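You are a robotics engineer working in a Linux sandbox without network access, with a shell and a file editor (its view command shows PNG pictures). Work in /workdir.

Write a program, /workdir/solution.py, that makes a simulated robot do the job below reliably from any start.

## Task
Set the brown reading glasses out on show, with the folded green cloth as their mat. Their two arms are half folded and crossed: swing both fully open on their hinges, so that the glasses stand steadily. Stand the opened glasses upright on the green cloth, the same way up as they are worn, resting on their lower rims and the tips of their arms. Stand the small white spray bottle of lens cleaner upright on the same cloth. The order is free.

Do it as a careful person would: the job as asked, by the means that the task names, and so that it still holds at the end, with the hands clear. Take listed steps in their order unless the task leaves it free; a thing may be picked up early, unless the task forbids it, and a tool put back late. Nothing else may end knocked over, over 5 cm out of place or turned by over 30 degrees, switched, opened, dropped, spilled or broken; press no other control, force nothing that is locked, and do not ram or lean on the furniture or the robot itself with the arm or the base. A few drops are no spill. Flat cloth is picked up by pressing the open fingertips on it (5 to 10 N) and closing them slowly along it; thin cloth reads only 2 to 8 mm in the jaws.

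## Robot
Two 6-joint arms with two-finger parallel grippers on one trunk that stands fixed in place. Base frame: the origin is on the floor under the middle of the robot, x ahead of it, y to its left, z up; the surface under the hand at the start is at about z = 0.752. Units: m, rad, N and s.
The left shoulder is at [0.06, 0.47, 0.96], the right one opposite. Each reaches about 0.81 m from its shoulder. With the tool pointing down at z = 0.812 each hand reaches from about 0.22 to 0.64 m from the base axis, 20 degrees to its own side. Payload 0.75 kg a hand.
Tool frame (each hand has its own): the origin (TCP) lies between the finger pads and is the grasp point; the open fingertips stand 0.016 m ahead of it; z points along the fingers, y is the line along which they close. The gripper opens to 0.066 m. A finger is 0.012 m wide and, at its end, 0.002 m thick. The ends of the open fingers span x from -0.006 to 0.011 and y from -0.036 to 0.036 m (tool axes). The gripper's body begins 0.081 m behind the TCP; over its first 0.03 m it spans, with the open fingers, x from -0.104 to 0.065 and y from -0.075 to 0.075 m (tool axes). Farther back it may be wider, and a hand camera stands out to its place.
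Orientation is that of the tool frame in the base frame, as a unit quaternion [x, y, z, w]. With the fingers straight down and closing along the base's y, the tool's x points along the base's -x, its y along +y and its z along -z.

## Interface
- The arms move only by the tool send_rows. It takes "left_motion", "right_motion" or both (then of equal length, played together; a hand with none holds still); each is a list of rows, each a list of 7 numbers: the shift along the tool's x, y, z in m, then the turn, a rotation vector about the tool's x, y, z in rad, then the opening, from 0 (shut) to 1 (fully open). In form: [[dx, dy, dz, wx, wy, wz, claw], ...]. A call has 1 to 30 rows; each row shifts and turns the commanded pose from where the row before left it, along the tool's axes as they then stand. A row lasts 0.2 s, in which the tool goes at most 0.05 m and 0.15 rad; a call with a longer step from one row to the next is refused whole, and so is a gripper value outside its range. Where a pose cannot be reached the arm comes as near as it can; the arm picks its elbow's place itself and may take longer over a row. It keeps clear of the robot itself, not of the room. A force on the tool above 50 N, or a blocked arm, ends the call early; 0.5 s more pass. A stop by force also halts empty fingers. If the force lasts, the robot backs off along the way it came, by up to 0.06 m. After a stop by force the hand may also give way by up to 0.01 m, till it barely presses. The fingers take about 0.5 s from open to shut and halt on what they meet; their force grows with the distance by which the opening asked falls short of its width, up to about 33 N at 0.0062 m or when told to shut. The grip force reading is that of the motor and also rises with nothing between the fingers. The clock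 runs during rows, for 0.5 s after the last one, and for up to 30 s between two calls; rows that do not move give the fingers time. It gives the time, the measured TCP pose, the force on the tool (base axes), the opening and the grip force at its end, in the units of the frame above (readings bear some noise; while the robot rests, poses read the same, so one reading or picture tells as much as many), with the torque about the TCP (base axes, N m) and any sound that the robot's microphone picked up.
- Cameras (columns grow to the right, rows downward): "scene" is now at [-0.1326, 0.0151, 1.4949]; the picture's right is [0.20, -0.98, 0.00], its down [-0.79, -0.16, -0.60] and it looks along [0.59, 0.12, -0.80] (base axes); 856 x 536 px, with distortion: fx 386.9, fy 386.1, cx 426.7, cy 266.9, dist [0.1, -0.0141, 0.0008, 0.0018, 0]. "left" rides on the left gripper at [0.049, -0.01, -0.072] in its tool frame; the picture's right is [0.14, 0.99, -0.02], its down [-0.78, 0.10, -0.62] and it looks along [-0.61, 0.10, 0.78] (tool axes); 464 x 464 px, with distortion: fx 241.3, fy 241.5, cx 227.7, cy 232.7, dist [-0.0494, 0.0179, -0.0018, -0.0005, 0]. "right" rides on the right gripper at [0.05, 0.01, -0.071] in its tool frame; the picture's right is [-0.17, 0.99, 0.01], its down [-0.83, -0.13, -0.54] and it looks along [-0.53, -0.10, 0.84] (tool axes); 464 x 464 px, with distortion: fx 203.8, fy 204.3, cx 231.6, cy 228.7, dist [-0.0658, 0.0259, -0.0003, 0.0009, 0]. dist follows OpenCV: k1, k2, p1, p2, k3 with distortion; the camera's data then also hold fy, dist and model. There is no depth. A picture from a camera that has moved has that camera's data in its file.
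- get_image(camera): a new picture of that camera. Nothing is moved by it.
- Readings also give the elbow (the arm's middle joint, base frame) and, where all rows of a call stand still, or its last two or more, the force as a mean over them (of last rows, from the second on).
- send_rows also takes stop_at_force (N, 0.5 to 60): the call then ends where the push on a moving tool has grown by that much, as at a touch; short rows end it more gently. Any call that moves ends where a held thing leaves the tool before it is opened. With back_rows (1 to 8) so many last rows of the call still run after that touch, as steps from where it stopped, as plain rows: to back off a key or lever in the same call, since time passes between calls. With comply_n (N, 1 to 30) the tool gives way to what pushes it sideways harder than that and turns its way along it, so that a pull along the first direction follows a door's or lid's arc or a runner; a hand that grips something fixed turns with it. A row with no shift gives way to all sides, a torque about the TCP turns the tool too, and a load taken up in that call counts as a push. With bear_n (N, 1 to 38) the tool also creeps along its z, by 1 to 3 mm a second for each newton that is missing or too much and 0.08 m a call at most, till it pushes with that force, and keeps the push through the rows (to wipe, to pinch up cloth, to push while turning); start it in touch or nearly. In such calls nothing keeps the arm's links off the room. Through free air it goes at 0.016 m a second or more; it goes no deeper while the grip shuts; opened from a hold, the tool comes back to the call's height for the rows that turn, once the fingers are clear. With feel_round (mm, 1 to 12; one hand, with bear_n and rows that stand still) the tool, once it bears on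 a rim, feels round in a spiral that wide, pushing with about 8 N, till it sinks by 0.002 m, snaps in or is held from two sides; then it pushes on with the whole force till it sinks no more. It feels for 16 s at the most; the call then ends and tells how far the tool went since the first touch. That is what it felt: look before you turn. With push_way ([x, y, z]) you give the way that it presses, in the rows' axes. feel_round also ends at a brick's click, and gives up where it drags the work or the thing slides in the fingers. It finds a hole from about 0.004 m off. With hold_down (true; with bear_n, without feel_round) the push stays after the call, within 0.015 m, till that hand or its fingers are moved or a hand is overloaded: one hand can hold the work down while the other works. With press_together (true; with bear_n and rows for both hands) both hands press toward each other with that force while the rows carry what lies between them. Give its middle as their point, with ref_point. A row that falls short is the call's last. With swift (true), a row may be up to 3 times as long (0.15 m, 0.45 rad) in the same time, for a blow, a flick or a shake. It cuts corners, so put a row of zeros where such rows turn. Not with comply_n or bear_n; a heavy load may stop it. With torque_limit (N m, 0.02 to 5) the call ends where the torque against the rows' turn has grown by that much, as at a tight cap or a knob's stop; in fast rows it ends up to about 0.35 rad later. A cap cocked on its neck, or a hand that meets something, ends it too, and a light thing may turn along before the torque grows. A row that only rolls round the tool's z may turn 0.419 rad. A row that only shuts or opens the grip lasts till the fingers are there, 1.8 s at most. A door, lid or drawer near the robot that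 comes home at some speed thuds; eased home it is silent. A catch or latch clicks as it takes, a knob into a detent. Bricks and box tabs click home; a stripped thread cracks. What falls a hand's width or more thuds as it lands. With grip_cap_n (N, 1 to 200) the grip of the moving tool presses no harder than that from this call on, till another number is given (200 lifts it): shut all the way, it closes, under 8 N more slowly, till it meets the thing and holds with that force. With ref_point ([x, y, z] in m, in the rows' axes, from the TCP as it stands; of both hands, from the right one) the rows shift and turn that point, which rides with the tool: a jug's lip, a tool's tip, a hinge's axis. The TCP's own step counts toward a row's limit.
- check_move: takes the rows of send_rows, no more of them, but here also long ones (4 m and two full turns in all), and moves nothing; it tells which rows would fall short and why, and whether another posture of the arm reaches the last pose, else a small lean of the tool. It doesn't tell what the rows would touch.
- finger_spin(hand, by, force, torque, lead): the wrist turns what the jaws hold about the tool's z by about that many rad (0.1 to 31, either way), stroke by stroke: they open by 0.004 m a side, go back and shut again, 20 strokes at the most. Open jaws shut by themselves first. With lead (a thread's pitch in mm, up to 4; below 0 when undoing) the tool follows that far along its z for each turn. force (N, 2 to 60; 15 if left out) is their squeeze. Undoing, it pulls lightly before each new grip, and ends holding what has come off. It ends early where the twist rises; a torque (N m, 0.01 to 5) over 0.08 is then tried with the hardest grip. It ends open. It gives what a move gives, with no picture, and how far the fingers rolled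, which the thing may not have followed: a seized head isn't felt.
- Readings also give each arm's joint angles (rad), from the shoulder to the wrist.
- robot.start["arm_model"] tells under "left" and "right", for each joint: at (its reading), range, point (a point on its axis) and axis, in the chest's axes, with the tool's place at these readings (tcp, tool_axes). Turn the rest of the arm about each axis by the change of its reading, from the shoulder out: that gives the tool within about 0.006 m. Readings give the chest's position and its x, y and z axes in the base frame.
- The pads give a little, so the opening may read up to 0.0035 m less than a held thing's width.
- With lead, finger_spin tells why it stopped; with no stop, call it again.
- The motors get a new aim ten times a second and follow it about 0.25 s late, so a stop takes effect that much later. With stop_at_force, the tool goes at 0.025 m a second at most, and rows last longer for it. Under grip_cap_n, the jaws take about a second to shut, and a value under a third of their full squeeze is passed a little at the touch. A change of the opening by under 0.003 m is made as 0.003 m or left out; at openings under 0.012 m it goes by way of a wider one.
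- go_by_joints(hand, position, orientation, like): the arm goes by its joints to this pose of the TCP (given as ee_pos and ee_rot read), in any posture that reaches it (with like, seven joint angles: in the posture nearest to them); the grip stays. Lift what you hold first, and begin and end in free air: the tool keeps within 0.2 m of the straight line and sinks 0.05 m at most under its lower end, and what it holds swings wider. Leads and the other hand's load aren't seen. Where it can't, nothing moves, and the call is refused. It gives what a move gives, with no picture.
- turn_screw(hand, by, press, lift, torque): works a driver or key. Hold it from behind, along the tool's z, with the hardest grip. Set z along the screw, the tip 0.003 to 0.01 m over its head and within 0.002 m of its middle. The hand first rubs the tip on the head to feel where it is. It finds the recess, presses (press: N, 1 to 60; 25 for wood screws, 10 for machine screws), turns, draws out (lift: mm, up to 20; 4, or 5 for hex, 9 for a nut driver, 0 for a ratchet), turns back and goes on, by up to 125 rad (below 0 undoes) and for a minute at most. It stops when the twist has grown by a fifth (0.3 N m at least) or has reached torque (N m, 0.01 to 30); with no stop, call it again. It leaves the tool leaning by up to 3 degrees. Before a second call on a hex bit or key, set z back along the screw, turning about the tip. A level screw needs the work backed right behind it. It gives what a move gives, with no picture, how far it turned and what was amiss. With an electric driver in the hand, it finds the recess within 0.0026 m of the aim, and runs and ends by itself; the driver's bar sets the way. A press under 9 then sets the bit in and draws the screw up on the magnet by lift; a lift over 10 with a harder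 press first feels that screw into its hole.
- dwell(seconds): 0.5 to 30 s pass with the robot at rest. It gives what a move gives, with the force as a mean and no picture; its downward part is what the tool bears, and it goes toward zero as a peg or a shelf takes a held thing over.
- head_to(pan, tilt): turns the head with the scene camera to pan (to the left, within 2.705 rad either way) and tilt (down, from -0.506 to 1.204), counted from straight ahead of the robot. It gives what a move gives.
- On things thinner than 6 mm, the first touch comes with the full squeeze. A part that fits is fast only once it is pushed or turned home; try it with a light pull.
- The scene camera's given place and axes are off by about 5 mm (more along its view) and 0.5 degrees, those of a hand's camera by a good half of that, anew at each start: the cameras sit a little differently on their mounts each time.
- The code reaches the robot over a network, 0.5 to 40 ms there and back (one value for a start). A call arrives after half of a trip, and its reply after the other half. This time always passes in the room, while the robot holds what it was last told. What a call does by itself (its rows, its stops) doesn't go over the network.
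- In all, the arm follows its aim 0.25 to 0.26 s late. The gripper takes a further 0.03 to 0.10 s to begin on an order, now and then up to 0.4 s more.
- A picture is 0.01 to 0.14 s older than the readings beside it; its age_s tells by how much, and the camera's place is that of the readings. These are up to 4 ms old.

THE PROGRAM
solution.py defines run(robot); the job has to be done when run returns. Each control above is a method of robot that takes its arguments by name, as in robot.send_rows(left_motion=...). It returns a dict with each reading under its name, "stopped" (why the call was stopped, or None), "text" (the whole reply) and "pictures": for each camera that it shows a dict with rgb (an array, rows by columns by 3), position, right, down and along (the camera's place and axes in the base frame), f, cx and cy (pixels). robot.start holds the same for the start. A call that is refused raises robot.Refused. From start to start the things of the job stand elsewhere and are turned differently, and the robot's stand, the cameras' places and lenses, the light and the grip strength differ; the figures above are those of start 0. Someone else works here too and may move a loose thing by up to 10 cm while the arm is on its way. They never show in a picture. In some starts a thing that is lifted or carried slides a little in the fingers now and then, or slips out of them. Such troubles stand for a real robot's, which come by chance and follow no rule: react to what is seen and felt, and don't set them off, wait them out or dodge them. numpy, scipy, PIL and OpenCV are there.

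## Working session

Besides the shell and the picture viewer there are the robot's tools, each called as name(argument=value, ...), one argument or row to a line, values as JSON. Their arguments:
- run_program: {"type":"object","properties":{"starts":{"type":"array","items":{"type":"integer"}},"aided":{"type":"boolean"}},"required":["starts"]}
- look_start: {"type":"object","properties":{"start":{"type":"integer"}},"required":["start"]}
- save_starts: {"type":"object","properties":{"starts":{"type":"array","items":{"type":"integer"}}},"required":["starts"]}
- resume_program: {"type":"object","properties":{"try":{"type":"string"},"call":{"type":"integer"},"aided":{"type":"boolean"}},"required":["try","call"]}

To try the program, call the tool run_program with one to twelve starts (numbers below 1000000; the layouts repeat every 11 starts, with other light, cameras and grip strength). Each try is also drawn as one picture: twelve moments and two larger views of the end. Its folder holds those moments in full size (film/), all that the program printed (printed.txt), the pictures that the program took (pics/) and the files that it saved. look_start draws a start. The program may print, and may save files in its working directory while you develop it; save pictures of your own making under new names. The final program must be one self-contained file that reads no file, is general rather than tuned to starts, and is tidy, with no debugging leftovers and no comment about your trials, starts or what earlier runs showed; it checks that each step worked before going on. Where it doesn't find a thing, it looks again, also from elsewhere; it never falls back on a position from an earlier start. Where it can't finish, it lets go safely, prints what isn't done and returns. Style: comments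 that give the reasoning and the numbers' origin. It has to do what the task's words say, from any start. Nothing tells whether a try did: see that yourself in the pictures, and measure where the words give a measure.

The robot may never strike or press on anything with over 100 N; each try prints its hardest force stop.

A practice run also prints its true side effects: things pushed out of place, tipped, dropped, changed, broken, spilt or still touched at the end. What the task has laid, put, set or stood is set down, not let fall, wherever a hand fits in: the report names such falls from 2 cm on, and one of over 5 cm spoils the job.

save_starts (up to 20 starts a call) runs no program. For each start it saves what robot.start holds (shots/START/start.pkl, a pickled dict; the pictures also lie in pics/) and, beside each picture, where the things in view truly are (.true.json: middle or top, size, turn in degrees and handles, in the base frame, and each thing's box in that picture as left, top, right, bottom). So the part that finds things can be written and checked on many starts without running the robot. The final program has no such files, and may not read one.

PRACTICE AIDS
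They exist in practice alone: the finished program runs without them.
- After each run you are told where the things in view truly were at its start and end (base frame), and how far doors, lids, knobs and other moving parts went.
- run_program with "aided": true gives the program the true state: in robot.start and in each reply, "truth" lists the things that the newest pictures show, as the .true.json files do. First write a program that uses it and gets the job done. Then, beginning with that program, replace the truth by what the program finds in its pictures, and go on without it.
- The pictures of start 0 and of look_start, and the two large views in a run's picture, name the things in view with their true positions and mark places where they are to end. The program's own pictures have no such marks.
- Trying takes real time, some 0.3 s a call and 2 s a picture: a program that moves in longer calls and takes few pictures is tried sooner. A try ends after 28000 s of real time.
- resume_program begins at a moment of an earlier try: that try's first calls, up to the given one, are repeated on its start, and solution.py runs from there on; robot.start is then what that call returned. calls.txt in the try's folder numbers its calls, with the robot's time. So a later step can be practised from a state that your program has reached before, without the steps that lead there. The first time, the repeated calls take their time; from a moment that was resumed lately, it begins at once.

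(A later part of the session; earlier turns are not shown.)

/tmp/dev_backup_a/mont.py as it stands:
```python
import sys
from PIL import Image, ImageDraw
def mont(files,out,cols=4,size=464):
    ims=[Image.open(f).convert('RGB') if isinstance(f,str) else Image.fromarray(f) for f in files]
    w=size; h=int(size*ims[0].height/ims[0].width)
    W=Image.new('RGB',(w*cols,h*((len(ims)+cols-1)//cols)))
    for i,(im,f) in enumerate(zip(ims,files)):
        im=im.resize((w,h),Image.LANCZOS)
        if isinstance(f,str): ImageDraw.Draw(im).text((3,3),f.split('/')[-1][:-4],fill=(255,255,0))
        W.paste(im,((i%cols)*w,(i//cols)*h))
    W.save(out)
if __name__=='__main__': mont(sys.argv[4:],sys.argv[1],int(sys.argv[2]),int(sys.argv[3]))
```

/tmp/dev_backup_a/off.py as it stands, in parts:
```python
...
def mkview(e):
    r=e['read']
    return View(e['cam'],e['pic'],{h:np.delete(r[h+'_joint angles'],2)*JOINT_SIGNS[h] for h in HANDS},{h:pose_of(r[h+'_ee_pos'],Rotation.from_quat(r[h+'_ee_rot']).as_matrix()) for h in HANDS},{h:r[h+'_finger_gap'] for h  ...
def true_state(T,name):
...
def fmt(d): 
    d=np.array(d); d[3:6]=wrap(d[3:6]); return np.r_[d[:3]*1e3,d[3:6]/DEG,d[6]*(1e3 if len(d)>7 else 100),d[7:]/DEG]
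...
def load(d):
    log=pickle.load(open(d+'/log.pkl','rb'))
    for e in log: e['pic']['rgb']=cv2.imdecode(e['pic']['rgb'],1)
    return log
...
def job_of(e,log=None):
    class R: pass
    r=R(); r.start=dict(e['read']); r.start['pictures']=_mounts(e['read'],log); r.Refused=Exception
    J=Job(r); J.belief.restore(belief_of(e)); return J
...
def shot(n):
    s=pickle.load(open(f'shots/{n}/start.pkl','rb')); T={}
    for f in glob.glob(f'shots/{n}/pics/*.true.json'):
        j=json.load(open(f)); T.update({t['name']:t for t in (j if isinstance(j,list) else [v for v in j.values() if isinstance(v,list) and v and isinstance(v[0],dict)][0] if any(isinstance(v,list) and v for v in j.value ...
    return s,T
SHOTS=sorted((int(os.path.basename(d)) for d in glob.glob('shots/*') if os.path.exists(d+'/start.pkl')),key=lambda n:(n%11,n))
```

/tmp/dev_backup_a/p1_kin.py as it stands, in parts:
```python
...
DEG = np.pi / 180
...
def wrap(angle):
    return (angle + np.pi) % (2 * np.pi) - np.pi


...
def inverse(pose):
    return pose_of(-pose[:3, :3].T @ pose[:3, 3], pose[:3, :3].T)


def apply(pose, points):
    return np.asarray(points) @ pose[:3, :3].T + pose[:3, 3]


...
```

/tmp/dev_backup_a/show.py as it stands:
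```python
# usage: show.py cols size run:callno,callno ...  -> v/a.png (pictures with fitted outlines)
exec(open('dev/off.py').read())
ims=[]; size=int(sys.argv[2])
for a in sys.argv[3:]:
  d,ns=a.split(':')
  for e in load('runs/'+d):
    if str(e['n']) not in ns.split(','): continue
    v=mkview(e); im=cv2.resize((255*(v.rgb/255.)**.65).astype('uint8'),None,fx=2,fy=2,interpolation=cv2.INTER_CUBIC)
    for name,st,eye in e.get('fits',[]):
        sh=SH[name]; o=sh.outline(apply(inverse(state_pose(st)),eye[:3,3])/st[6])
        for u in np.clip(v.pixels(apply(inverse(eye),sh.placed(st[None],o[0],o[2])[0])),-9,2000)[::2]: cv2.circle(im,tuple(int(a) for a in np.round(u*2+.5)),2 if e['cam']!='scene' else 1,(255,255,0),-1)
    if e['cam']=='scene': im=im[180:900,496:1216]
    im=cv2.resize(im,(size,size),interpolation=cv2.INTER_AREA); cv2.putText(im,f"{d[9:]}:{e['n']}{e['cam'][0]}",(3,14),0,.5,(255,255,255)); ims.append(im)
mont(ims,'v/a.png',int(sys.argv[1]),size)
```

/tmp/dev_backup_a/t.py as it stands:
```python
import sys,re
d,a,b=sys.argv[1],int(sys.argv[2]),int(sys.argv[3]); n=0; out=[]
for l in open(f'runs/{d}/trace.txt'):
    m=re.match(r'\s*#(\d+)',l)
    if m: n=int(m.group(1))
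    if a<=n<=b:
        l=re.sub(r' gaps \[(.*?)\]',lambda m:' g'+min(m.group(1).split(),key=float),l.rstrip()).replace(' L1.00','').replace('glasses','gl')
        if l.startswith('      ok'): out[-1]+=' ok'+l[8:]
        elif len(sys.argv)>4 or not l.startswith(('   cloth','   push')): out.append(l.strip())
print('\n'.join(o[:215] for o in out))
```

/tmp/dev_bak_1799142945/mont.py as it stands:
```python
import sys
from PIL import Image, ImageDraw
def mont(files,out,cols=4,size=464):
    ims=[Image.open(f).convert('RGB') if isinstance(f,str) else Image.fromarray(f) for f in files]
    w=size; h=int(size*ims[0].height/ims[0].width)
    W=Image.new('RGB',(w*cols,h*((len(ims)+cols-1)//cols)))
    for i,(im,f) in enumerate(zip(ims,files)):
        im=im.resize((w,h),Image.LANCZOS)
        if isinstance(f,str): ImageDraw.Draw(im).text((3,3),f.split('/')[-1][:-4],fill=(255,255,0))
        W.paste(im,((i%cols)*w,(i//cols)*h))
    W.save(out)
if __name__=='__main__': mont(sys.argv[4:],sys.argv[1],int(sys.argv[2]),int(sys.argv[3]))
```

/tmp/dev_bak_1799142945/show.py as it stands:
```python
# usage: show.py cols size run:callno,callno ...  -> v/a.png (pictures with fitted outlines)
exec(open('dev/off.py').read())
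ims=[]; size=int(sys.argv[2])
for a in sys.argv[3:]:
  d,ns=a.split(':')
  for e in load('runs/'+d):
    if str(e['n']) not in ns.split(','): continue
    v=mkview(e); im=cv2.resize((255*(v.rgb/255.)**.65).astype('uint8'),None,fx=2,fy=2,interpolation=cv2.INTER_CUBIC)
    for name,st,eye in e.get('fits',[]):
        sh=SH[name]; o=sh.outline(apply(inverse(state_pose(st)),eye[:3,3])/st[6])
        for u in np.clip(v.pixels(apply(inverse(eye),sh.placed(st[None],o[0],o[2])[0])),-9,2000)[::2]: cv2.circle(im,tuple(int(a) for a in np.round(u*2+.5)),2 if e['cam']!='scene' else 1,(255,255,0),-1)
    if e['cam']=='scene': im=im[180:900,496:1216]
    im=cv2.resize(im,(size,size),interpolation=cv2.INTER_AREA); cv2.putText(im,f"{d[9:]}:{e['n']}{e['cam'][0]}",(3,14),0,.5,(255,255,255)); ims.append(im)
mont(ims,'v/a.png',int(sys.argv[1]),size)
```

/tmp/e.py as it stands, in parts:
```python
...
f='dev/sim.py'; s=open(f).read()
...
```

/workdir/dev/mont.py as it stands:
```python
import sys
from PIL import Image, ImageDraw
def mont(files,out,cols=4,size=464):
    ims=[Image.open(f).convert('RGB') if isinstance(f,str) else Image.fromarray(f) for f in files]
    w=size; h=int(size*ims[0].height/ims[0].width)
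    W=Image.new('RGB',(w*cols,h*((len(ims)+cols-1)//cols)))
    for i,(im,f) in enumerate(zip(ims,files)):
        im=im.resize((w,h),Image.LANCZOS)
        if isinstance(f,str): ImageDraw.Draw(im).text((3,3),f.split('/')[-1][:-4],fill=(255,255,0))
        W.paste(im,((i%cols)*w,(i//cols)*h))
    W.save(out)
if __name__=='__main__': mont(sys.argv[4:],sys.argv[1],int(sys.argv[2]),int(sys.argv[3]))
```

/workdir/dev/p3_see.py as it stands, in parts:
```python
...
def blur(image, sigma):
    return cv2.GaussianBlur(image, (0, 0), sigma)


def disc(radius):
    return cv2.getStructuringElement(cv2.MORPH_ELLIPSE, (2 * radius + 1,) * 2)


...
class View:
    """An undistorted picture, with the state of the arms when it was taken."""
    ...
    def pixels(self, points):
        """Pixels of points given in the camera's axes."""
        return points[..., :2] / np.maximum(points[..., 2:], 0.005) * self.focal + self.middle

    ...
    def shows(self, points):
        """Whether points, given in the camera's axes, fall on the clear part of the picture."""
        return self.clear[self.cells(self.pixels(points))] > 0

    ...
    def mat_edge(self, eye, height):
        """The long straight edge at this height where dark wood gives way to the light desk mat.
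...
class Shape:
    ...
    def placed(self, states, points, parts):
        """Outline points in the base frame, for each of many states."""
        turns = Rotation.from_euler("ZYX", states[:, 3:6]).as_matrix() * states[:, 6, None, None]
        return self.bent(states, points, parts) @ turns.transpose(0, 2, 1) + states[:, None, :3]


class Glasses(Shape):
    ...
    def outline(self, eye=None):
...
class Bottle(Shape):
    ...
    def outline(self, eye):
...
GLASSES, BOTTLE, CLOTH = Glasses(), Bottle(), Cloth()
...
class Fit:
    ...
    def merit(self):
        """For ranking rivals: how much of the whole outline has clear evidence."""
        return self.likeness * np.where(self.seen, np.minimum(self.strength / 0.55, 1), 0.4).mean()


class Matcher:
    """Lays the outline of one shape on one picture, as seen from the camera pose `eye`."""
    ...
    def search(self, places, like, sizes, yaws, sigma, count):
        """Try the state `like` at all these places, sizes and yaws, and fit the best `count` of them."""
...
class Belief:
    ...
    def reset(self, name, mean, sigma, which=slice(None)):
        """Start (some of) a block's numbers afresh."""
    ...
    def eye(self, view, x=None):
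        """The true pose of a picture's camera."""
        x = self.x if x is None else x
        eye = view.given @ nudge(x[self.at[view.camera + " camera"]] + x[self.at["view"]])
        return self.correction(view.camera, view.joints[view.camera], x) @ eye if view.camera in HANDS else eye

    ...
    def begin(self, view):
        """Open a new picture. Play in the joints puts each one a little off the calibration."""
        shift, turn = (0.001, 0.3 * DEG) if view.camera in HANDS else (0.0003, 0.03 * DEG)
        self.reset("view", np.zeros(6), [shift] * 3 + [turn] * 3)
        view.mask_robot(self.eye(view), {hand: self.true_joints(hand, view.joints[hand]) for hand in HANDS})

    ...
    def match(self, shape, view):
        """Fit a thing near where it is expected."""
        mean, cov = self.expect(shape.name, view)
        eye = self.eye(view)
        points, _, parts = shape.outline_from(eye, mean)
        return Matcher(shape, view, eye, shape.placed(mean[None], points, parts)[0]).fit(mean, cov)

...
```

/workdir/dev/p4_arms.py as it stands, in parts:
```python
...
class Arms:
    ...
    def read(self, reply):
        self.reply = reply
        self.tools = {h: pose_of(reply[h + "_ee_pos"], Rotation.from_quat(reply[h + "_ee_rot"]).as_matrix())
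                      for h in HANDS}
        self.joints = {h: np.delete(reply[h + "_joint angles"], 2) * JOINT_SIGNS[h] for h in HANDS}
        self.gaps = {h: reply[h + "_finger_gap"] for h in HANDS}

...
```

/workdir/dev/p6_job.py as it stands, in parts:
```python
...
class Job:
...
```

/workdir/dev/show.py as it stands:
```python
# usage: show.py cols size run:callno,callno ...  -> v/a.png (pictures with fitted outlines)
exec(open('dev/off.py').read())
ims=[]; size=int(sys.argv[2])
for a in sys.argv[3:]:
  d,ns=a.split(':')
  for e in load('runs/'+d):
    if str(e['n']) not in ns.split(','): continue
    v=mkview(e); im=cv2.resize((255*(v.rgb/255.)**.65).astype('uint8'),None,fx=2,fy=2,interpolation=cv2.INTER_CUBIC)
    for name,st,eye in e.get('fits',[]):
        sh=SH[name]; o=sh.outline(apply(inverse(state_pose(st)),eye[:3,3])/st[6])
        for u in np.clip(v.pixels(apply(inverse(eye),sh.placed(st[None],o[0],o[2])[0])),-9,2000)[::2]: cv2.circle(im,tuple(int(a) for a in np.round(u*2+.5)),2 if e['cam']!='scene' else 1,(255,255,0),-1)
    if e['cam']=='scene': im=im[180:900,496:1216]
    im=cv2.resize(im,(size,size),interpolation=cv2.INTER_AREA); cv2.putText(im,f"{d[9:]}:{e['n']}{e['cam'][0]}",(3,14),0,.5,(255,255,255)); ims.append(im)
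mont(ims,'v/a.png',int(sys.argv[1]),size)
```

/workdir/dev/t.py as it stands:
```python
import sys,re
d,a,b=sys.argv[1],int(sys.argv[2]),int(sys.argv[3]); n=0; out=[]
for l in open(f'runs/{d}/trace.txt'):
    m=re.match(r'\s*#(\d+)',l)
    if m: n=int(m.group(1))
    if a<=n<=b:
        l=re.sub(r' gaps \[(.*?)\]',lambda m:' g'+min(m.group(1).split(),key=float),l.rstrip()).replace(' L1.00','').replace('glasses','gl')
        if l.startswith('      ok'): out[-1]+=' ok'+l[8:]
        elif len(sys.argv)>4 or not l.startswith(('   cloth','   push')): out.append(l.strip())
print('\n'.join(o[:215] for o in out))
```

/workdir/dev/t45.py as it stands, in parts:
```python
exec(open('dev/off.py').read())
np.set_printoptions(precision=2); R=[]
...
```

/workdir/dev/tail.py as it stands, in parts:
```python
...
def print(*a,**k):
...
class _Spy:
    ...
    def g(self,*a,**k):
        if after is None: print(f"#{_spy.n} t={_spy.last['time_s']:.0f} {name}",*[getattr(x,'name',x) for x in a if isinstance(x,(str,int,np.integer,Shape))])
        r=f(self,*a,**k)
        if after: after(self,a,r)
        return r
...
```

run_program(
  starts=[332,335,336,337,338,339,340,341],
  aided=true,
)

```text
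start 332: the program ran to its end; ended at 240 s after 114 calls; force stops 0; side effects: none; picture: runs/048_start332/film.png
truly, at the start (base frame, m): reading glasses left temple middle [0.474, -0.132, 0.704], turned to 35.4 degrees (shut 84.0, open 0.0); reading glasses right temple middle [0.502, -0.128, 0.705], turned to 41.4 degrees (shut 88.0, open 0.0); reading glasses middle [0.494, -0.064, 0.705], turned 178.0 degrees; folded cleaning cloth middle [0.292, 0.019, 0.691]; spray bottle middle [0.53, 0.073, 0.722], turned -113.0 degrees; lens brush middle [0.491, -0.211, 0.689], turned 16.0 degrees; cleaner lid middle [0.498, -0.426, 0.768], turned to -0.0 degrees (shut 0.0, open 98.0); ultrasonic cleaner middle [0.488, -0.425, 0.722], turned -93.0 degrees; spray cap middle [0.53, 0.073, 0.774], turned -113.0 degrees; cleaner start button middle [0.438, -0.478, 0.76], slid to -0.0 (shut 0.0, open 0.001); upper controller button middle [0.662, -0.243, 0.728], slid to -0.0 (shut 0.0, open 0.001); spray pump middle [0.53, 0.073, 0.729], turned -113.0 degrees; game controller middle [0.64, -0.204, 0.706], turned -134.0 degrees; thumb stick middle [0.678, -0.22, 0.732], turned to 0.0 degrees (shut 0.0, open 20.0); keyboard middle [0.66, -0.498, 0.949], turned -91.0 degrees; computer power button middle [0.784, -0.382, 0.818], slid to -0.0 (shut 0.0, open 0.001)
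truly, at the end (base frame, m): reading glasses left temple middle [0.37, 0.007, 0.714], turned to -0.0 degrees (shut 84.0, open 0.0); reading glasses right temple middle [0.256, 0.06, 0.716], turned to 0.0 degrees (shut 88.0, open 0.0); reading glasses middle [0.277, -0.044, 0.717], turned -25.0 degrees; folded cleaning cloth middle [0.293, 0.017, 0.69]; spray bottle middle [0.294, 0.02, 0.732], turned 158.0 degrees; cleaner start button middle [0.438, -0.478, 0.76], slid to -0.0 (shut 0.0, open 0.001); keyboard middle [0.66, -0.498, 0.949], turned -91.0 degrees; cleaner lid middle [0.498, -0.426, 0.768], turned to -0.0 degrees (shut 0.0, open 98.0); refill cap middle [0.437, -0.639, 0.779], turned -49.0 degrees; ultrasonic cleaner middle [0.488, -0.425, 0.722], turned -93.0 degrees
truly, parts that move: reading glasses left temple turns from 84 (shut) to 0 (open) degrees: 35.4 at the start, -0 to 35.4 on the way, -0 at the end; reading glasses right temple turns from 88 (shut) to 0 (open) degrees: 41.4 at the start, -0 to 44 on the way, 0 at the end; cleaner lid turns from 0 (shut) to 98 (open) degrees: -0 at the start, -0 to -0 on the way, -0 at the end; cleaner start button slides from 0 (shut) to 1 (open) mm: -0 at the start, -0 to -0 on the way, -0 at the end; upper controller button slides from 0 (shut) to 1 (open) mm: -0 at the start, -0 to -0 on the way, -0 at the end; thumb stick turns from 0 (shut) to 20 (open) degrees: 0 at the start, 0 to 0 on the way, 0 at the end; computer power button slides from 0 (shut) to 1 (open) mm: -0 at the start, -0 to -0 on the way, -0 at the end; monitor power button slides from 0 (shut) to 1 (open) mm: -0 at the start, -0 to -0 on the way, -0 at the end
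Done.
TRUE feet [3 4 1 1] z 14 tilt [1 -0] fold [-0.0 0.0] bottle tilt 2 in 60
cpu 33 desk 0.6869 [-0.6 0.1 -0.4 2.2 0.1 5.5] [0.2 -0.1 -0.5 -0.6 1.1 -0.3]

start 335: the program ran to its end; ended at 287 s after 148 calls; force stops 0; side effects: none; picture: runs/048_start335/film.png
truly, at the start (base frame, m): reading glasses left temple middle [0.541, -0.181, 0.814], turned to 41.8 degrees (shut 84.0, open 0.0); reading glasses right temple middle [0.536, -0.209, 0.814], turned to 36.2 degrees (shut 88.0, open 0.0); reading glasses middle [0.609, -0.19, 0.814], turned 91.0 degrees; folded cleaning cloth middle [0.372, 0.058, 0.8]; spray bottle middle [0.63, -0.056, 0.835], turned -110.0 degrees; spray cap middle [0.63, -0.056, 0.894], turned -110.0 degrees; spray pump middle [0.63, -0.056, 0.843], turned -110.0 degrees; lens brush middle [0.641, -0.428, 0.798], turned -12.0 degrees
truly, at the end (base frame, m): reading glasses left temple middle [0.391, -0.003, 0.826], turned to -0.0 degrees (shut 84.0, open 0.0); reading glasses right temple middle [0.421, 0.129, 0.825], turned to -0.0 degrees (shut 88.0, open 0.0); reading glasses middle [0.317, 0.083, 0.827], turned -103.0 degrees; folded cleaning cloth middle [0.372, 0.058, 0.799]; spray bottle middle [0.379, 0.062, 0.847], turned -26.0 degrees; cleaner start button middle [0.52, -0.653, 0.878], slid to -0.0 (shut 0.0, open 0.002); cleaner lid middle [0.589, -0.595, 0.887], turned to -0.0 degrees (shut 0.0, open 98.0); ultrasonic cleaner middle [0.578, -0.595, 0.834], turned -94.0 degrees; lens brush middle [0.641, -0.428, 0.798], turned -12.0 degrees
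truly, parts that move: reading glasses left temple turns from 84 (shut) to 0 (open) degrees: 41.8 at the start, -0 to 42.1 on the way, -0 at the end; reading glasses right temple turns from 88 (shut) to 0 (open) degrees: 36.2 at the start, -0 to 36.2 on the way, -0 at the end; cleaner lid turns from 0 (shut) to 98 (open) degrees: -0 at the start, -0 to -0 on the way, -0 at the end; cleaner start button slides from 0 (shut) to 2 (open) mm: -0 at the start, -0 to -0 on the way, -0 at the end; thumb stick turns from 0 (shut) to 20 (open) degrees: 0 at the start, 0 to 0 on the way, 0 at the end; blue glasses case lid turns from 0 (shut) to 100 (open) degrees: 100 at the start, 100 to 100 on the way, 100 at the end; lower controller button slides from 0 (shut) to 2 (open) mm: -0 at the start, -0 to -0 on the way, -0 at the end; spray button slides from 0 (shut) to 4 (open) mm: -0 at the start, -0 to -0 on the way, -0 at the end
Done.
TRUE feet [3 8 2 -0] z 16 tilt [-0 -0] fold [-0.0 -0.0] bottle tilt 4 in 74
cpu 49 desk 0.7883 [0.3 0.1 0.1 0.7 1.2 -3.4] [-0.8 0.1 0.2 3.7 -1.5 4.3]

start 336: the program ran to its end; ended at 235 s after 117 calls; force stops 0; side effects: none; picture: runs/048_start336/film.png
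truly, at the start (base frame, m): reading glasses left temple middle [0.59, 0.389, 0.82], turned to 35.6 degrees (shut 84.0, open 0.0); reading glasses right temple middle [0.619, 0.383, 0.82], turned to 41.4 degrees (shut 88.0, open 0.0); reading glasses middle [0.635, 0.451, 0.821], turned 158.0 degrees; folded cleaning cloth middle [0.394, 0.513, 0.807]; spray bottle middle [0.634, 0.621, 0.842], turned -101.0 degrees; cleaner start button middle [0.569, -0.021, 0.886], slid to -0.0 (shut 0.0, open 0.002); spray cap middle [0.634, 0.621, 0.903], turned -101.0 degrees; spray pump middle [0.634, 0.621, 0.851], turned -101.0 degrees; cleaner lid middle [0.633, 0.046, 0.896], turned to -0.0 degrees (shut 0.0, open 98.0); ultrasonic cleaner middle [0.621, 0.045, 0.842], turned -88.0 degrees; refill bottle middle [0.573, -0.198, 0.854], turned -104.0 degrees; lens brush middle [0.655, 0.324, 0.805], turned -44.0 degrees
truly, at the end (base frame, m): reading glasses left temple middle [0.34, 0.568, 0.834], turned to -0.0 degrees (shut 84.0, open 0.0); reading glasses right temple middle [0.399, 0.446, 0.836], turned to -0.0 degrees (shut 88.0, open 0.0); reading glasses middle [0.452, 0.547, 0.836], turned 116.0 degrees; folded cleaning cloth middle [0.394, 0.513, 0.806]; spray bottle middle [0.396, 0.515, 0.853], turned -142.0 degrees; spray button middle [0.396, 0.516, 0.917], slid to -0.0 (shut 0.0, open 0.004); spray cap middle [0.396, 0.516, 0.914], turned -142.0 degrees; spray pump middle [0.396, 0.515, 0.862], turned -142.0 degrees; refill cap middle [0.573, -0.198, 0.904], turned -104.0 degrees; funnel middle [0.587, -0.385, 0.825], turned -88.0 degrees; measuring jug middle [0.625, -0.566, 0.874], turned -88.0 degrees; refill bottle middle [0.573, -0.198, 0.854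], turned -104.0 degrees; refill cap middle [0.688, -0.371, 0.903], turned -78.0 degrees
truly, parts that move: reading glasses left temple turns from 84 (shut) to 0 (open) degrees: 35.6 at the start, -0 to 35.6 on the way, -0 at the end; reading glasses right temple turns from 88 (shut) to 0 (open) degrees: 41.4 at the start, -0 to 41.5 on the way, -0 at the end; cleaner start button slides from 0 (shut) to 2 (open) mm: -0 at the start, -0 to -0 on the way, -0 at the end; cleaner lid turns from 0 (shut) to 98 (open) degrees: -0 at the start, -0 to -0 on the way, -0 at the end; lower controller button slides from 0 (shut) to 2 (open) mm: -0 at the start, -0 to -0 on the way, -0 at the end; thumb stick turns from 0 (shut) to 20 (open) degrees: 0 at the start, 0 to 0 on the way, 0 at the end; blue glasses case lid turns from 0 (shut) to 100 (open) degrees: 100 at the start, 100 to 100 on the way, 100 at the end; spray button slides from 0 (shut) to 4 (open) mm: -0 at the start, -0 to -0 on the way, -0 at the end
Done.
TRUE feet [9 12 8 5] z 18 tilt [1 0] fold [-0.0 -0.0] bottle tilt 1 in 71
cpu 36 desk 0.7991 [-1.3 -0.4 0.2 4.3 -0.7 -1.5] [-0.2 0.1 -0.6 1.7 -1.7 -0.4]

start 337: the simulator could not run this start; take another

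start 338: the program ran to its end; ended at 318 s after 156 calls; force stops 0; side effects: none; picture: runs/048_start338/film.png
truly, at the start (base frame, m): reading glasses left temple middle [0.686, -0.247, 0.823], turned to 36.3 degrees (shut 84.0, open 0.0); reading glasses right temple middle [0.708, -0.232, 0.823], turned to 41.7 degrees (shut 88.0, open 0.0); reading glasses middle [0.672, -0.179, 0.823], turned -155.0 degrees; folded cleaning cloth middle [0.41, -0.047, 0.81]; spray bottle middle [0.644, -0.068, 0.846], turned -122.0 degrees; spray cap middle [0.644, -0.068, 0.905], turned -122.0 degrees; spray pump middle [0.644, -0.068, 0.854], turned -122.0 degrees; cleaner lid middle [0.664, -0.615, 0.899], turned to -0.0 degrees (shut 0.0, open 98.0); lens brush middle [0.712, -0.367, 0.808], turned 29.0 degrees; cleaner start button middle [0.603, -0.683, 0.889], slid to -0.0 (shut 0.0, open 0.002); ultrasonic cleaner middle [0.653, -0.616, 0.845], turned -86.0 degrees
truly, at the end (base frame, m): reading glasses left temple middle [0.462, -0.105, 0.838], turned to 0.0 degrees (shut 84.0, open 0.0); reading glasses right temple middle [0.41, 0.009, 0.838], turned to 0.0 degrees (shut 88.0, open 0.0); reading glasses middle [0.359, -0.083, 0.837], turned -65.0 degrees; folded cleaning cloth middle [0.41, -0.047, 0.81]; spray bottle middle [0.413, -0.058, 0.857], turned -12.0 degrees; spray cap middle [0.411, -0.06, 0.916], turned -12.0 degrees; spray pump middle [0.412, -0.058, 0.865], turned -12.0 degrees; cleaner lid middle [0.664, -0.615, 0.899], turned to -0.0 degrees (shut 0.0, open 98.0); cleaner start button middle [0.603, -0.683, 0.889], slid to -0.0 (shut 0.0, open 0.002)
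truly, parts that move: reading glasses left temple turns from 84 (shut) to 0 (open) degrees: 36.3 at the start, -0 to 36.3 on the way, 0 at the end; reading glasses right temple turns from 88 (shut) to 0 (open) degrees: 41.7 at the start, -0 to 42.2 on the way, 0 at the end; cleaner lid turns from 0 (shut) to 98 (open) degrees: -0 at the start, -0 to -0 on the way, -0 at the end; cleaner start button slides from 0 (shut) to 2 (open) mm: -0 at the start, -0 to -0 on the way, -0 at the end; thumb stick turns from 0 (shut) to 20 (open) degrees: 0 at the start, 0 to 0 on the way, 0 at the end; lower controller button slides from 0 (shut) to 2 (open) mm: -0 at the start, -0 to -0 on the way, -0 at the end; blue glasses case lid turns from 0 (shut) to 100 (open) degrees: 100 at the start, 100 to 100 on the way, 100 at the end; upper controller button slides from 0 (shut) to 2 (open) mm: -0 at the start, -0 to -0 on the way, -0 at the end
Done.
TRUE feet [16 17 11 11] z 17 tilt [0 2] fold [0.0 0.0] bottle tilt 2 in 74
cpu 48 desk 0.8013 [-1.1 0.0 0.0 2.6 -1.0 -2.1] [-1.3 0.0 -0.3 3.3 1.1 0.9]

start 339: the simulator could not run this start; take another

start 340: the program ran to its end; ended at 226 s after 117 calls; force stops 0; side effects: none; picture: runs/048_start340/film.png
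truly, at the start (base frame, m): reading glasses left temple middle [0.536, 0.04, 0.715], turned to 35.1 degrees (shut 84.0, open 0.0); reading glasses right temple middle [0.525, 0.065, 0.715], turned to 41.2 degrees (shut 88.0, open 0.0); reading glasses middle [0.465, 0.04, 0.716], turned -76.0 degrees; folded cleaning cloth middle [0.261, 0.277, 0.702]; spray bottle middle [0.501, 0.155, 0.733], turned -91.0 degrees; spray cap middle [0.501, 0.155, 0.786], turned -91.0 degrees; spray pump middle [0.501, 0.155, 0.74], turned -91.0 degrees; grey sunglasses middle [0.603, 0.269, 0.71], turned -94.0 degrees; blue glasses case lid middle [0.645, 0.268, 0.739], turned to 100.0 degrees (shut 0.0, open 100.0); blue glasses case middle [0.597, 0.27, 0.704], turned -93.0 degrees; black sunglasses middle [0.674, 0.44, 0.714], turned -85.0 degrees; black glasses case middle [0.666, 0.442, 0.709], turned -83.0 degrees; black glasses case lid middle [0.721, 0.449, 0.757], turned to 90.0 degrees (shut 0.0, open 90.0); silver sunglasses middle [0.546, 0.583, 0.71], turned -71.0 degrees; brown glasses case lid middle [0.582, 0.594, 0.741], turned to 94.0 degrees (shut 0.0, open 94.0); brown glasses case middle [0.54, 0.58, 0.704], turned -72.0 degrees
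truly, at the end (base frame, m): reading glasses left temple middle [0.217, 0.333, 0.728], turned to -0.0 degrees (shut 84.0, open 0.0); reading glasses right temple middle [0.257, 0.214, 0.729], turned to -0.0 degrees (shut 88.0, open 0.0); reading glasses middle [0.317, 0.3, 0.73], turned 108.0 degrees; folded cleaning cloth middle [0.261, 0.277, 0.701]; spray bottle middle [0.262, 0.277, 0.743], turned 145.0 degrees; cleaner start button middle [0.483, -0.378, 0.771], slid to -0.0 (shut 0.0, open 0.001); refill cap middle [0.5, -0.527, 0.784], turned -112.0 degrees; cleaner lid middle [0.536, -0.318, 0.78], turned to -0.0 degrees (shut 0.0, open 98.0); spray cap middle [0.264, 0.277, 0.796], turned 145.0 degrees; spray pump middle [0.262, 0.277, 0.75], turned 145.0 degrees; keyboard middle [0.736, -0.386, 0.961], turned -92.0 degrees; refill bottle middle [0.5, -0.527, 0.741], turned -112.0 degrees; ultrasonic cleaner middle [0.526, -0.319, 0.733], turned -85.0 degrees
truly, parts that move: reading glasses left temple turns from 84 (shut) to 0 (open) degrees: 35.1 at the start, -0 to 35.1 on the way, -0 at the end; reading glasses right temple turns from 88 (shut) to 0 (open) degrees: 41.2 at the start, -0 to 41.3 on the way, -0 at the end; blue glasses case lid turns from 0 (shut) to 100 (open) degrees: 100 at the start, 100 to 100 on the way, 100 at the end; black glasses case lid turns from 0 (shut) to 90 (open) degrees: 90 at the start, 90 to 90 on the way, 90 at the end; brown glasses case lid turns from 0 (shut) to 94 (open) degrees: 94 at the start, 94 to 94 on the way, 94 at the end; cleaner lid turns from 0 (shut) to 98 (open) degrees: -0 at the start, -0 to -0 on the way, -0 at the end; cleaner start button slides from 0 (shut) to 1 (open) mm: -0 at the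 start, -0 to -0 on the way, -0 at the end; silver sunglasses right temple turns from 88 (shut) to 0 (open) degrees: 88.5 at the start, 88.5 to 88.5 on the way, 88.5 at the end
Done.
TRUE feet [6 8 2 1] z 17 tilt [0 -0] fold [-0.0 -0.0] bottle tilt 2 in 60
cpu 30 desk 0.692 [0.2 -0.8 1.0 -0.9 -1.6 3.8] [0.4 0.5 -1.0 -0.4 0.1 1.2]

start 341: the program ran to its end; ended at 265 s after 126 calls; force stops 0; side effects: none; picture: runs/048_start341/film.png
truly, at the start (base frame, m): reading glasses left temple middle [0.436, -0.092, 0.729], turned to 41.7 degrees (shut 84.0, open 0.0); reading glasses right temple middle [0.445, -0.114, 0.729], turned to 36.2 degrees (shut 88.0, open 0.0); reading glasses middle [0.488, -0.069, 0.73], turned 123.0 degrees; folded cleaning cloth middle [0.279, 0.145, 0.718]; spray bottle middle [0.494, 0.08, 0.75], turned -115.0 degrees; spray cap middle [0.494, 0.08, 0.803], turned -115.0 degrees; spray pump middle [0.494, 0.08, 0.757], turned -115.0 degrees; lens brush middle [0.505, -0.302, 0.717], turned -38.0 degrees; cleaner lid middle [0.44, -0.427, 0.797], turned to -0.0 degrees (shut 0.0, open 98.0); thumb stick middle [0.609, -0.178, 0.76], turned to 0.0 degrees (shut 0.0, open 20.0); ultrasonic cleaner middle [0.43, -0.427, 0.75], turned -95.0 degrees; cleaner start button middle [0.377, -0.479, 0.789], slid to -0.0 (shut 0.0, open 0.001); game controller middle [0.604, -0.22, 0.733], turned -29.0 degrees; keyboard middle [0.612, -0.464, 0.982], turned -99.0 degrees; grey sunglasses middle [0.608, 0.149, 0.726], turned -104.0 degrees; blue glasses case middle [0.602, 0.151, 0.72], turned -103.0 degrees
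truly, at the end (base frame, m): reading glasses left temple middle [0.32, 0.197, 0.743], turned to -0.0 degrees (shut 84.0, open 0.0); reading glasses right temple middle [0.23, 0.131, 0.743], turned to 0.0 degrees (shut 88.0, open 0.0); reading glasses middle [0.32, 0.103, 0.742], turned 36.0 degrees; folded cleaning cloth middle [0.28, 0.145, 0.718]; spray bottle middle [0.28, 0.148, 0.76], turned -160.0 degrees; keyboard middle [0.612, -0.464, 0.982], turned -99.0 degrees; cleaner lid middle [0.44, -0.427, 0.797], turned to -0.0 degrees (shut 0.0, open 98.0); cleaner start button middle [0.377, -0.479, 0.789], slid to -0.0 (shut 0.0, open 0.001); monitor power button middle [0.712, -0.352, 1.063], slid to -0.0 (shut 0.0, open 0.001); ultrasonic cleaner middle [0.43, -0.427, 0.75], turned -95.0 degrees; refill cap middle [0.361, -0.625, 0.805], turned -105.0 degrees; refill bottle middle [0.361, -0.625, 0.76], turned -105.0 degrees
truly, parts that move: reading glasses left temple turns from 84 (shut) to 0 (open) degrees: 41.7 at the start, -0 to 42 on the way, -0 at the end; reading glasses right temple turns from 88 (shut) to 0 (open) degrees: 36.2 at the start, -0 to 36.2 on the way, 0 at the end; cleaner lid turns from 0 (shut) to 98 (open) degrees: -0 at the start, -0 to -0 on the way, -0 at the end; thumb stick turns from 0 (shut) to 20 (open) degrees: 0 at the start, 0 to 0 on the way, 0 at the end; cleaner start button slides from 0 (shut) to 1 (open) mm: -0 at the start, -0 to -0 on the way, -0 at the end; computer power button slides from 0 (shut) to 1 (open) mm: -0 at the start, -0 to -0 on the way, -0 at the end; blue glasses case lid turns from 0 (shut) to 100 (open) degrees: 100 at the start, 100 to 100 on the way, 100 at the end; brown glasses case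 lid turns from 0 (shut) to 94 (open) degrees: 94 at the start, 94 to 94 on the way, 94 at the end
Done.
TRUE feet [12 13 11 12] z 15 tilt [0 1] fold [-0.0 0.0] bottle tilt 2 in 63
cpu 36 desk 0.7118 [-0.2 -0.6 1.0 -0.2 -1.7 1.1] [0.3 1.0 -1.1 -1.8 1.1 -0.7]
```

```bash
cd /workdir && cat > dev/st.py <<'E'
# summary of traces: rejected or weak fits, worst misses
import sys,glob,re,numpy as np
for d in sorted(glob.glob(f'runs/{sys.argv[1]}*')):
    try: L=open(d+'/trace.txt').read().split('\n')
    except FileNotFoundError: continue
    o=[]; first=True
    for i,l in enumerate(L):
        m=re.match(r'\s+#(\d+) (.):(\w+) sup (\S+) seen (\S+) sur (\S+)',l)
        if m:
            n,c,name,sup,seen,sur=m.groups(); ok=L[i+1].startswith('      ok')
            if float(seen)>.1 and (float(sup)<{'c':.42,'g':.42,'b':.55}[name[0]] or float(sur)>3.8): o.append(f"{n}{name[0]}{'' if ok else '!'}{sup[1:]}/{seen.lstrip('0')}/{sur}")
    M=[(np.linalg.norm([float(x) for x in re.findall(r'-?\d+\.\d',l)]),l.split()[0][0]+l.split()[1]) for l in open(d+'/moves.txt') if l.startswith('  ')]
    print(d[-4:],*o,'|',*[f'{b}:{a:.0f}' for a,b in sorted(M)[::-1][:3]],'|',''.join(l.split()[2][0].upper() if l.split()[2]=='set_aside' else l.split()[2][0] for l in L if re.match(r'#\d+ t=',l) and l.split()[2] in('pick_up','open_arm','set_aside','stand_on_cloth','let_go')))
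E
python3 dev/st.py 048; cat > dev/last.py <<'E'
# crops of the last hand picture of the glasses
exec(open('dev/off.py').read()); ims=[]
for d in sys.argv[1:]:
    e=[e for e in load('runs/'+d) if e['cam']!='scene' and any(f[0]=='glasses' for f in e.get('fits',[]))][-1]; v=mkview(e); _,st,eye=[f for f in e['fits'] if f[0]=='glasses'][0]
    o=GLASSES.outline(); p=v.pixels(apply(inverse(eye),GLASSES.placed(st[None],o[0],o[2])[0])); c=(p.min(0)+p.max(0))/2; h=int(np.ptp(p,axis=0).max()*1.45)
    im=cv2.resize(cv2.getRectSubPix((255*(v.rgb/255.)**.7).astype('uint8'),(h,h),tuple(map(float,c))),(420,420),interpolation=cv2.INTER_CUBIC); cv2.putText(im,d[9:],(3,14),0,.5,(255,255,255)); ims.append(im)
mont(ims,'v/a.png',3,420)
E
python3 dev/last.py 048_start335 048_start332 047_start333
```

```text
t332 | t60:7 t72:5 t94:5 | poosps
t335 143c.40/.80/1.4 | t126:7 t142:6 t91:6 | poSpoosps
t336 | t48:8 t98:7 t72:5 | poosps
t338 46g.40/1.00/1.5 53g!.37/.82/1.4 | t136:6 t16:6 m138:5 | poSpooosps
t340 | t16:8 t35:6 t60:6 | poosps
t341 12g!.10/1.00/1.2 14g.09/1.00/1.5 17g!.18/1.00/1.2 19g!.20/1.00/2.9 121c.37/.84/1.1 | t108:10 t74:8 t122:7 | poosps
```

View /workdir/v/a.png

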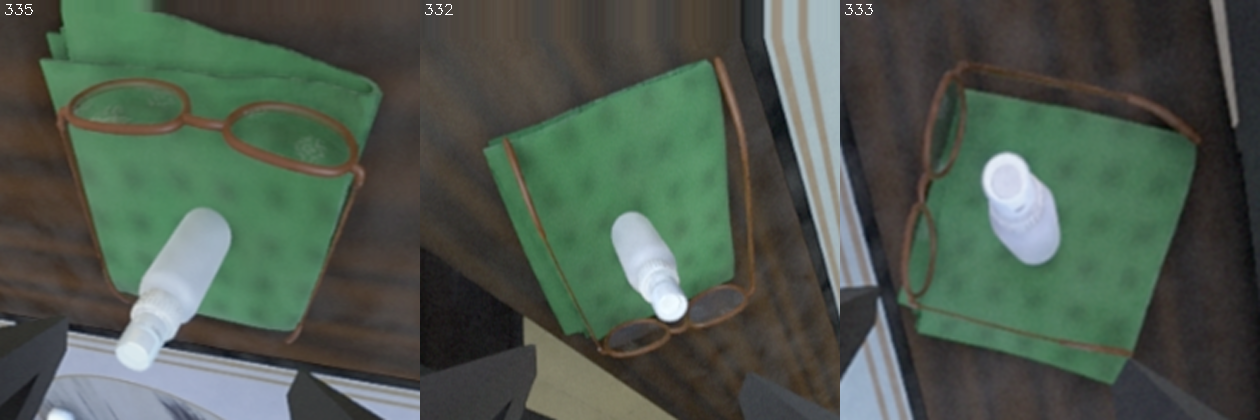

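```bash
cd /workdir && python3 dev/t.py 048_start341 8 27 | cut -c1-200; python3 dev/t.py 048_start338 46 100 | cut -c1-190;  python3 dev/show.py 4 380 048_start341:10,12 048_start338:46,53
```

```text
#10 search gl scene ['0.50/0.35@[0.48 -0.33]', '0.47/0.28@[0.57 0.17]', '0.47/0.33@[0.46 -0.33]'] ok [473 -332 713 143 -0 -0 115 38 37] err [17.7 -241.0 2.6 19.6 -0.0 -0.3 0.6 -3.5 1.1] fold [41.7 36.
#12 r:gl sup 0.10 seen 1.00 sur 1.2 [0.17 0.03 0.02] g66.0
#14 r:gl sup 0.09 seen 1.00 sur 1.5 [0.16 0.01 0.04] g66.0 ok [571 173 713 83 0 0 114 41 38] err [115.7 263.9 2.9 -40.5 0.0 -0.1 -0.7 -0.7 1.6] fold [41.7 36.2]
#17 l:gl sup 0.18 seen 1.00 sur 1.2 [0.19 0.24 0.10] g66.0
#19 l:gl sup 0.20 seen 1.00 sur 2.9 [0.15 0.35 0.11] g66.0
#22 search gl scene ['0.74/0.43@[0.46 -0.09]', '0.50/0.29@[0.66 0.52]', '0.48/0.29@[0.60 0.53]'] ok [460 -88 713 123 -0 -0 114 41 37] err [4.7 2.4 2.7 -0.1 -0.0 -0.1 -0.9 -0.9 0.7] fold [41.7 36.2]
#24 r:gl sup 0.59 seen 1.00 sur 1.4 [0.63 0.54 0.50] g66.0 ok [456 -87 716 122 -0 0 114 42 36] err [0.3 4.1 5.1 -0.8 -0.1 -0.1 -1.1 0.2 -0.1] fold [41.7 36.2]
#24 t=64 find bottle
#27 search bottle scene ['0.90/0.74@[0.50 0.08]', '0.90/0.74@[0.50 0.08]', '0.33/0.49@[0.48 -0.32]'] ok [496 84 716 -171 0 0 96] err [2.3 3.6 5.7 0.0 0.0 0.0 1.9]
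#46 l:gl sup 0.40 seen 1.00 sur 1.5 [0.34 0.43 0.45] g65.6 ok [351 113 799 -91 -0 -0 129 36 42] err [-0.0 2.0 -0.7 -0.5 -0.0 0.2 -1.4 -0.1 -0.6] fold [36.0 42.2]
#48 l:gl sup 0.44 seen 1.00 sur 1.3 [0.39 0.57 0.36] g65.6 ok [350 113 799 -90 0 -0 128 36 42] err [-0.4 1.8 -0.5 -0.1 0.0 0.3 -1.6 -0.2 -0.5] fold [36.0 42.2]
#53 l:gl sup 0.37 seen 0.82 sur 1.4 [0.29 0.67 0.34] g25.8
#57 l:gl sup 0.50 seen 0.48 sur 2.2 [0.49 0.71 0.37] g2.0
#57 t=131 open_arm 1 left
#60 r:gl sup 0.57 seen 0.72 sur 0.9 [0.62 0.55 0.48] g2.0 ok [322 104 839 -92 -1 2 128 36 43] err [0.6 2.6 0.2 0.2 -0.2 0.0 -1.7 -0.5 0.5] fold [36.0 42.2]
#62 r:gl sup 0.57 seen 0.47 sur 1.3 [0.54 0.42 0.58] g0.0 ok [322 103 839 -92 -1 2 129 36 42] err [0.7 2.1 -0.2 0.1 -0.1 0.4 -1.6 0.2 0.2] fold [36.0 42.2]
#73 r:gl sup 0.56 seen 0.72 sur 0.8 [0.61 0.46 0.53] g2.0 ok [322 103 839 -92 1 2 129 0 42] err [0.4 2.0 -0.2 -0.1 0.2 0.0 -0.5 0.3 0.1] fold [-0.0 42.2]
#73 t=158 open_arm 2 left
#76 r:gl sup 0.59 seen 0.78 sur 0.9 [0.64 0.53 0.51] g2.0 ok [294 105 839 -120 -1 1 129 -0 43] err [0.8 1.0 2.6 -0.2 -1.3 1.0 -0.3 -0.0 0.5] fold [0.0 42.2]
#78 r:gl sup 0.60 seen 0.52 sur 0.9 [0.68 0.00 0.48] g0.0 ok [295 105 838 -119 -2 1 129 -0 43] err [1.2 1.7 2.4 0.1 -1.5 1.1 -0.9 -0.5 0.8] fold [0.0 42.2]
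#85 r:gl sup 0.63 seen 0.76 sur 1.3 [0.65 0.55 0.62] g1.7 ok [294 103 837 -118 -9 1 129 -1 4] err [1.3 0.8 3.4 0.8 -2.1 2.1 -0.1 -1.0 2.0] fold [0.0 2.4]
#85 t=179 open_arm 2 left
#89 r:gl sup 0.61 seen 0.81 sur 0.6 [0.64 0.55 0.56] g1.7 ok [297 106 836 -135 0 -0 129 -1 4] err [0.8 1.8 1.3 1.1 -2.0 1.5 -0.7 -0.9 1.7] fold [0.0 2.4]
#91 r:gl sup 0.56 seen 0.28 sur 1.2 [0.00 0.13 0.61] g0.0 ok [296 107 834 -135 0 -1 129 -1 4] err [0.6 2.6 -0.5 1.1 -1.8 0.5 -0.4 -0.7 1.4] fold [0.0 2.4]
#100 r:gl sup 0.64 seen 0.79 sur 0.2 [0.66 0.57 0.61] g1.7 ok [297 106 835 -135 0 -1 129 -1 1] err [0.5 1.4 0.2 0.3 -2.6 1.2 -0.4 -0.8 1.1] fold [-0.0 0.0]
#100 t=210 stand_on_cloth gl left
```

View /workdir/v/a.png

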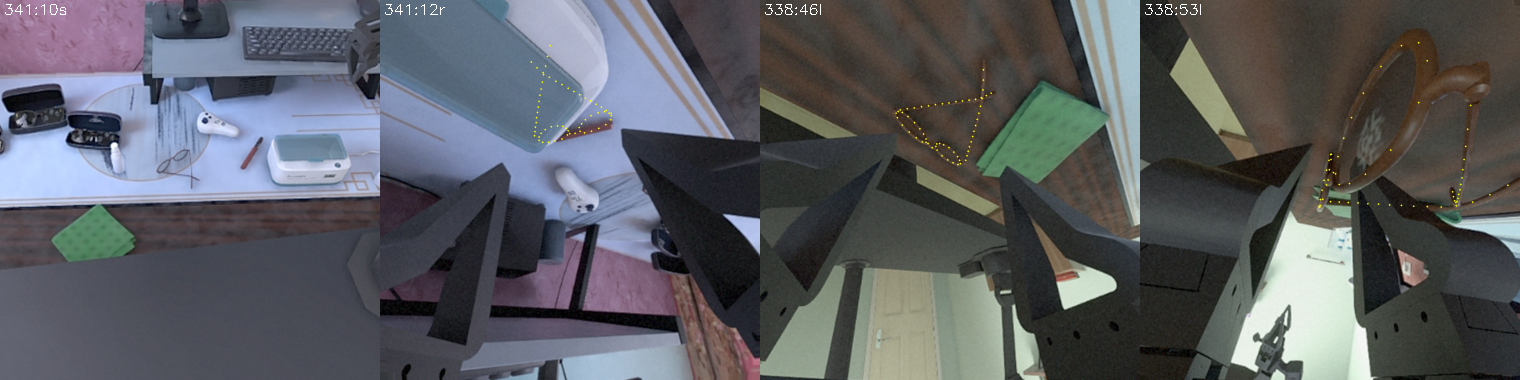

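```bash
cd /workdir && cat > dev/t46.py <<'E'
exec(open('dev/off.py').read()); np.set_printoptions(precision=3)
log=load('runs/048_start341')
for n in (10,22):
    e=[x for x in log if x['n']==n][0]; J=job_of(e,log); v=mkview(e); J.belief.begin(v); J.planner.mat=v.mat_edge(J.belief.eye(v),J.planner.desk)[1]
    t=np.array([.460,-.088,.713,123*DEG]); sc=Matcher.scores
    def spy(s,states,o,level):
        r=sc(s,states,o,level)
        if len(states)>1000:
            m=(np.linalg.norm(states[:,:2]-t[:2],axis=1)<.014)&(abs(wrap(states[:,3]-t[3]))<.2)
            print(len(states),len(o[0]),level,m.sum(),'rank',(r>r[m].max()).sum() if m.any() else None,r[m].max() if m.any() else 0,r.max())
        return r
    Matcher.scores=spy; ft=Matcher.fit; k=[0]
    def spy2(s,mean,*a):
        f=ft(s,mean,*a); k[0]+=1
        if np.linalg.norm(mean[:2]-t[:2])<.03: print('  fit',k[0],fmt(mean).round(),fmt(f.state).round(),f.merit())
        return f
    Matcher.fit=spy2; t0=time.time(); J.lookout.search(GLASSES,v); print(time.time()-t0); Matcher.scores=sc; Matcher.fit=ft
E
python3 dev/t46.py
```

```text
419040 14 3 36 rank 434 0.07420402 0.15769885
19200 60 3 34 rank 468 0.067888156 0.1677274
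1440 120 3 16 rank 417 0.06982391 0.16584453
2.023380994796753
419256 14 3 24 rank 128 0.08868629 0.1496729
19200 60 3 24 rank 124 0.086448334 0.15315023
1440 120 3 18 rank 112 0.08719503 0.14887647
  fit 20 [456. -85. 715. 119.   0.   0. 115.  38.  38.] [459. -88. 715. 123.  -0.   0. 113.  40.  37.] 0.7428209
1.9731066226959229
```

```bash
cd /workdir && cat > dev/t47.py <<'E'
# rank of the true glasses among the coarse candidates
exec(open('dev/off.py').read()); cv2.setNumThreads(1)
class R: Refused=Exception
def soft_with(g,sub):
    def soft(self, level):
        if level not in self.softened:
            spread=[np.array([blur(cv2.dilate(g(m),disc(int(.6*level))),.6*level) for m in maps]) for maps in self.maps]
            self.softened[level]=np.array([maps-sub*blur(maps.mean(axis=0),2+level) for maps in spread])*self.view.clear
        return self.softened[level]
    return soft
V={'sq':soft_with(lambda m:m*m,.7),'sat.5':soft_with(lambda m:np.minimum(m,.5)**2,.7),'sat.4':soft_with(lambda m:np.minimum(m,.4)**2,.7),'sat.5/1':soft_with(lambda m:np.minimum(m,.5)**2,1.),'sq/1':soft_with(lambda m:m*m,1.)}
class F:
    def merit(s): return 0
def cases():
    if sys.argv[1]=='0':
        log=load('runs/048_start341')
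        for n in (10,22):
            e=[x for x in log if x['n']==n][0]; J=job_of(e,log); v=mkview(e); J.belief.begin(v); yield J,v,np.array([.460,-.088,.713,123*DEG])
    for n in SHOTS[int(sys.argv[1])::2]:
        s,T=shot(n)
        try: t=true_state(T,'glasses'); c=true_state(T,'cloth')
        except KeyError: continue
        R.start=s; J=Job(R); A=J.arms; v=View('scene',s['pictures']['scene'],A.joints,A.tools,A.gaps); J.belief.begin(v); eye=J.belief.eye(v); o=GLASSES.outline()
        if v.shows(apply(inverse(eye),GLASSES.placed(t[None],o[0],o[2])[0])).mean()<.95: continue
        J.belief.reset('cloth',c,np.full(7,.003)); J.belief.reset('desk',[c[2]+.002],[.003]); yield J,v,t
out={k:[] for k in V}
for J,v,t in cases():
    J.planner.mat=v.mat_edge(J.belief.eye(v),J.planner.desk)[1]
    for k in V:
        Matcher.soft=V[k]; C=[]; Matcher.fit=lambda s,m,*a:(C.append(m),F())[1]; J.lookout.search(GLASSES,v); C=np.array(C)
        m=(np.linalg.norm(C[:,:2]-t[:2],axis=1)<.025)&(abs(wrap(C[:,3]-t[3]))<.25); out[k].append(m.argmax() if m.any() else 99)
for k in V: print(k,out[k][:2],sorted(map(int,out[k]))[::-1][:14],len(out[k]))
E
python3 dev/t47.py 0 & python3 dev/t47.py 1; wait
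```

```text
sq [np.int64(1), np.int64(1)] [99, 9, 9, 6, 5, 4, 4, 3, 3, 2, 2, 2, 1, 1] 55
sat.5 [np.int64(0), np.int64(0)] [99, 1, 0, 0, 0, 0, 0, 0, 0, 0, 0, 0, 0, 0] 55
sat.4 [np.int64(0), np.int64(0)] [99, 0, 0, 0, 0, 0, 0, 0, 0, 0, 0, 0, 0, 0] 55
sat.5/1 [np.int64(0), np.int64(0)] [2, 1, 0, 0, 0, 0, 0, 0, 0, 0, 0, 0, 0, 0] 55
sq/1 [np.int64(2), np.int64(2)] [99, 9, 8, 8, 6, 5, 4, 4, 3, 3, 2, 2, 2, 2] 55
sq [99, np.int64(19)] [99, 99, 19, 16, 10, 8, 6, 6, 4, 4, 4, 4, 3, 0] 59
sat.5 [np.int64(2), np.int64(0)] [12, 2, 0, 0, 0, 0, 0, 0, 0, 0, 0, 0, 0, 0] 59
sat.4 [np.int64(1), np.int64(0)] [4, 1, 0, 0, 0, 0, 0, 0, 0, 0, 0, 0, 0, 0] 59
sat.5/1 [np.int64(2), np.int64(0)] [12, 2, 0, 0, 0, 0, 0, 0, 0, 0, 0, 0, 0, 0] 59
sq/1 [99, np.int64(20)] [99, 99, 20, 19, 10, 8, 6, 6, 5, 4, 4, 4, 3, 1] 59
```

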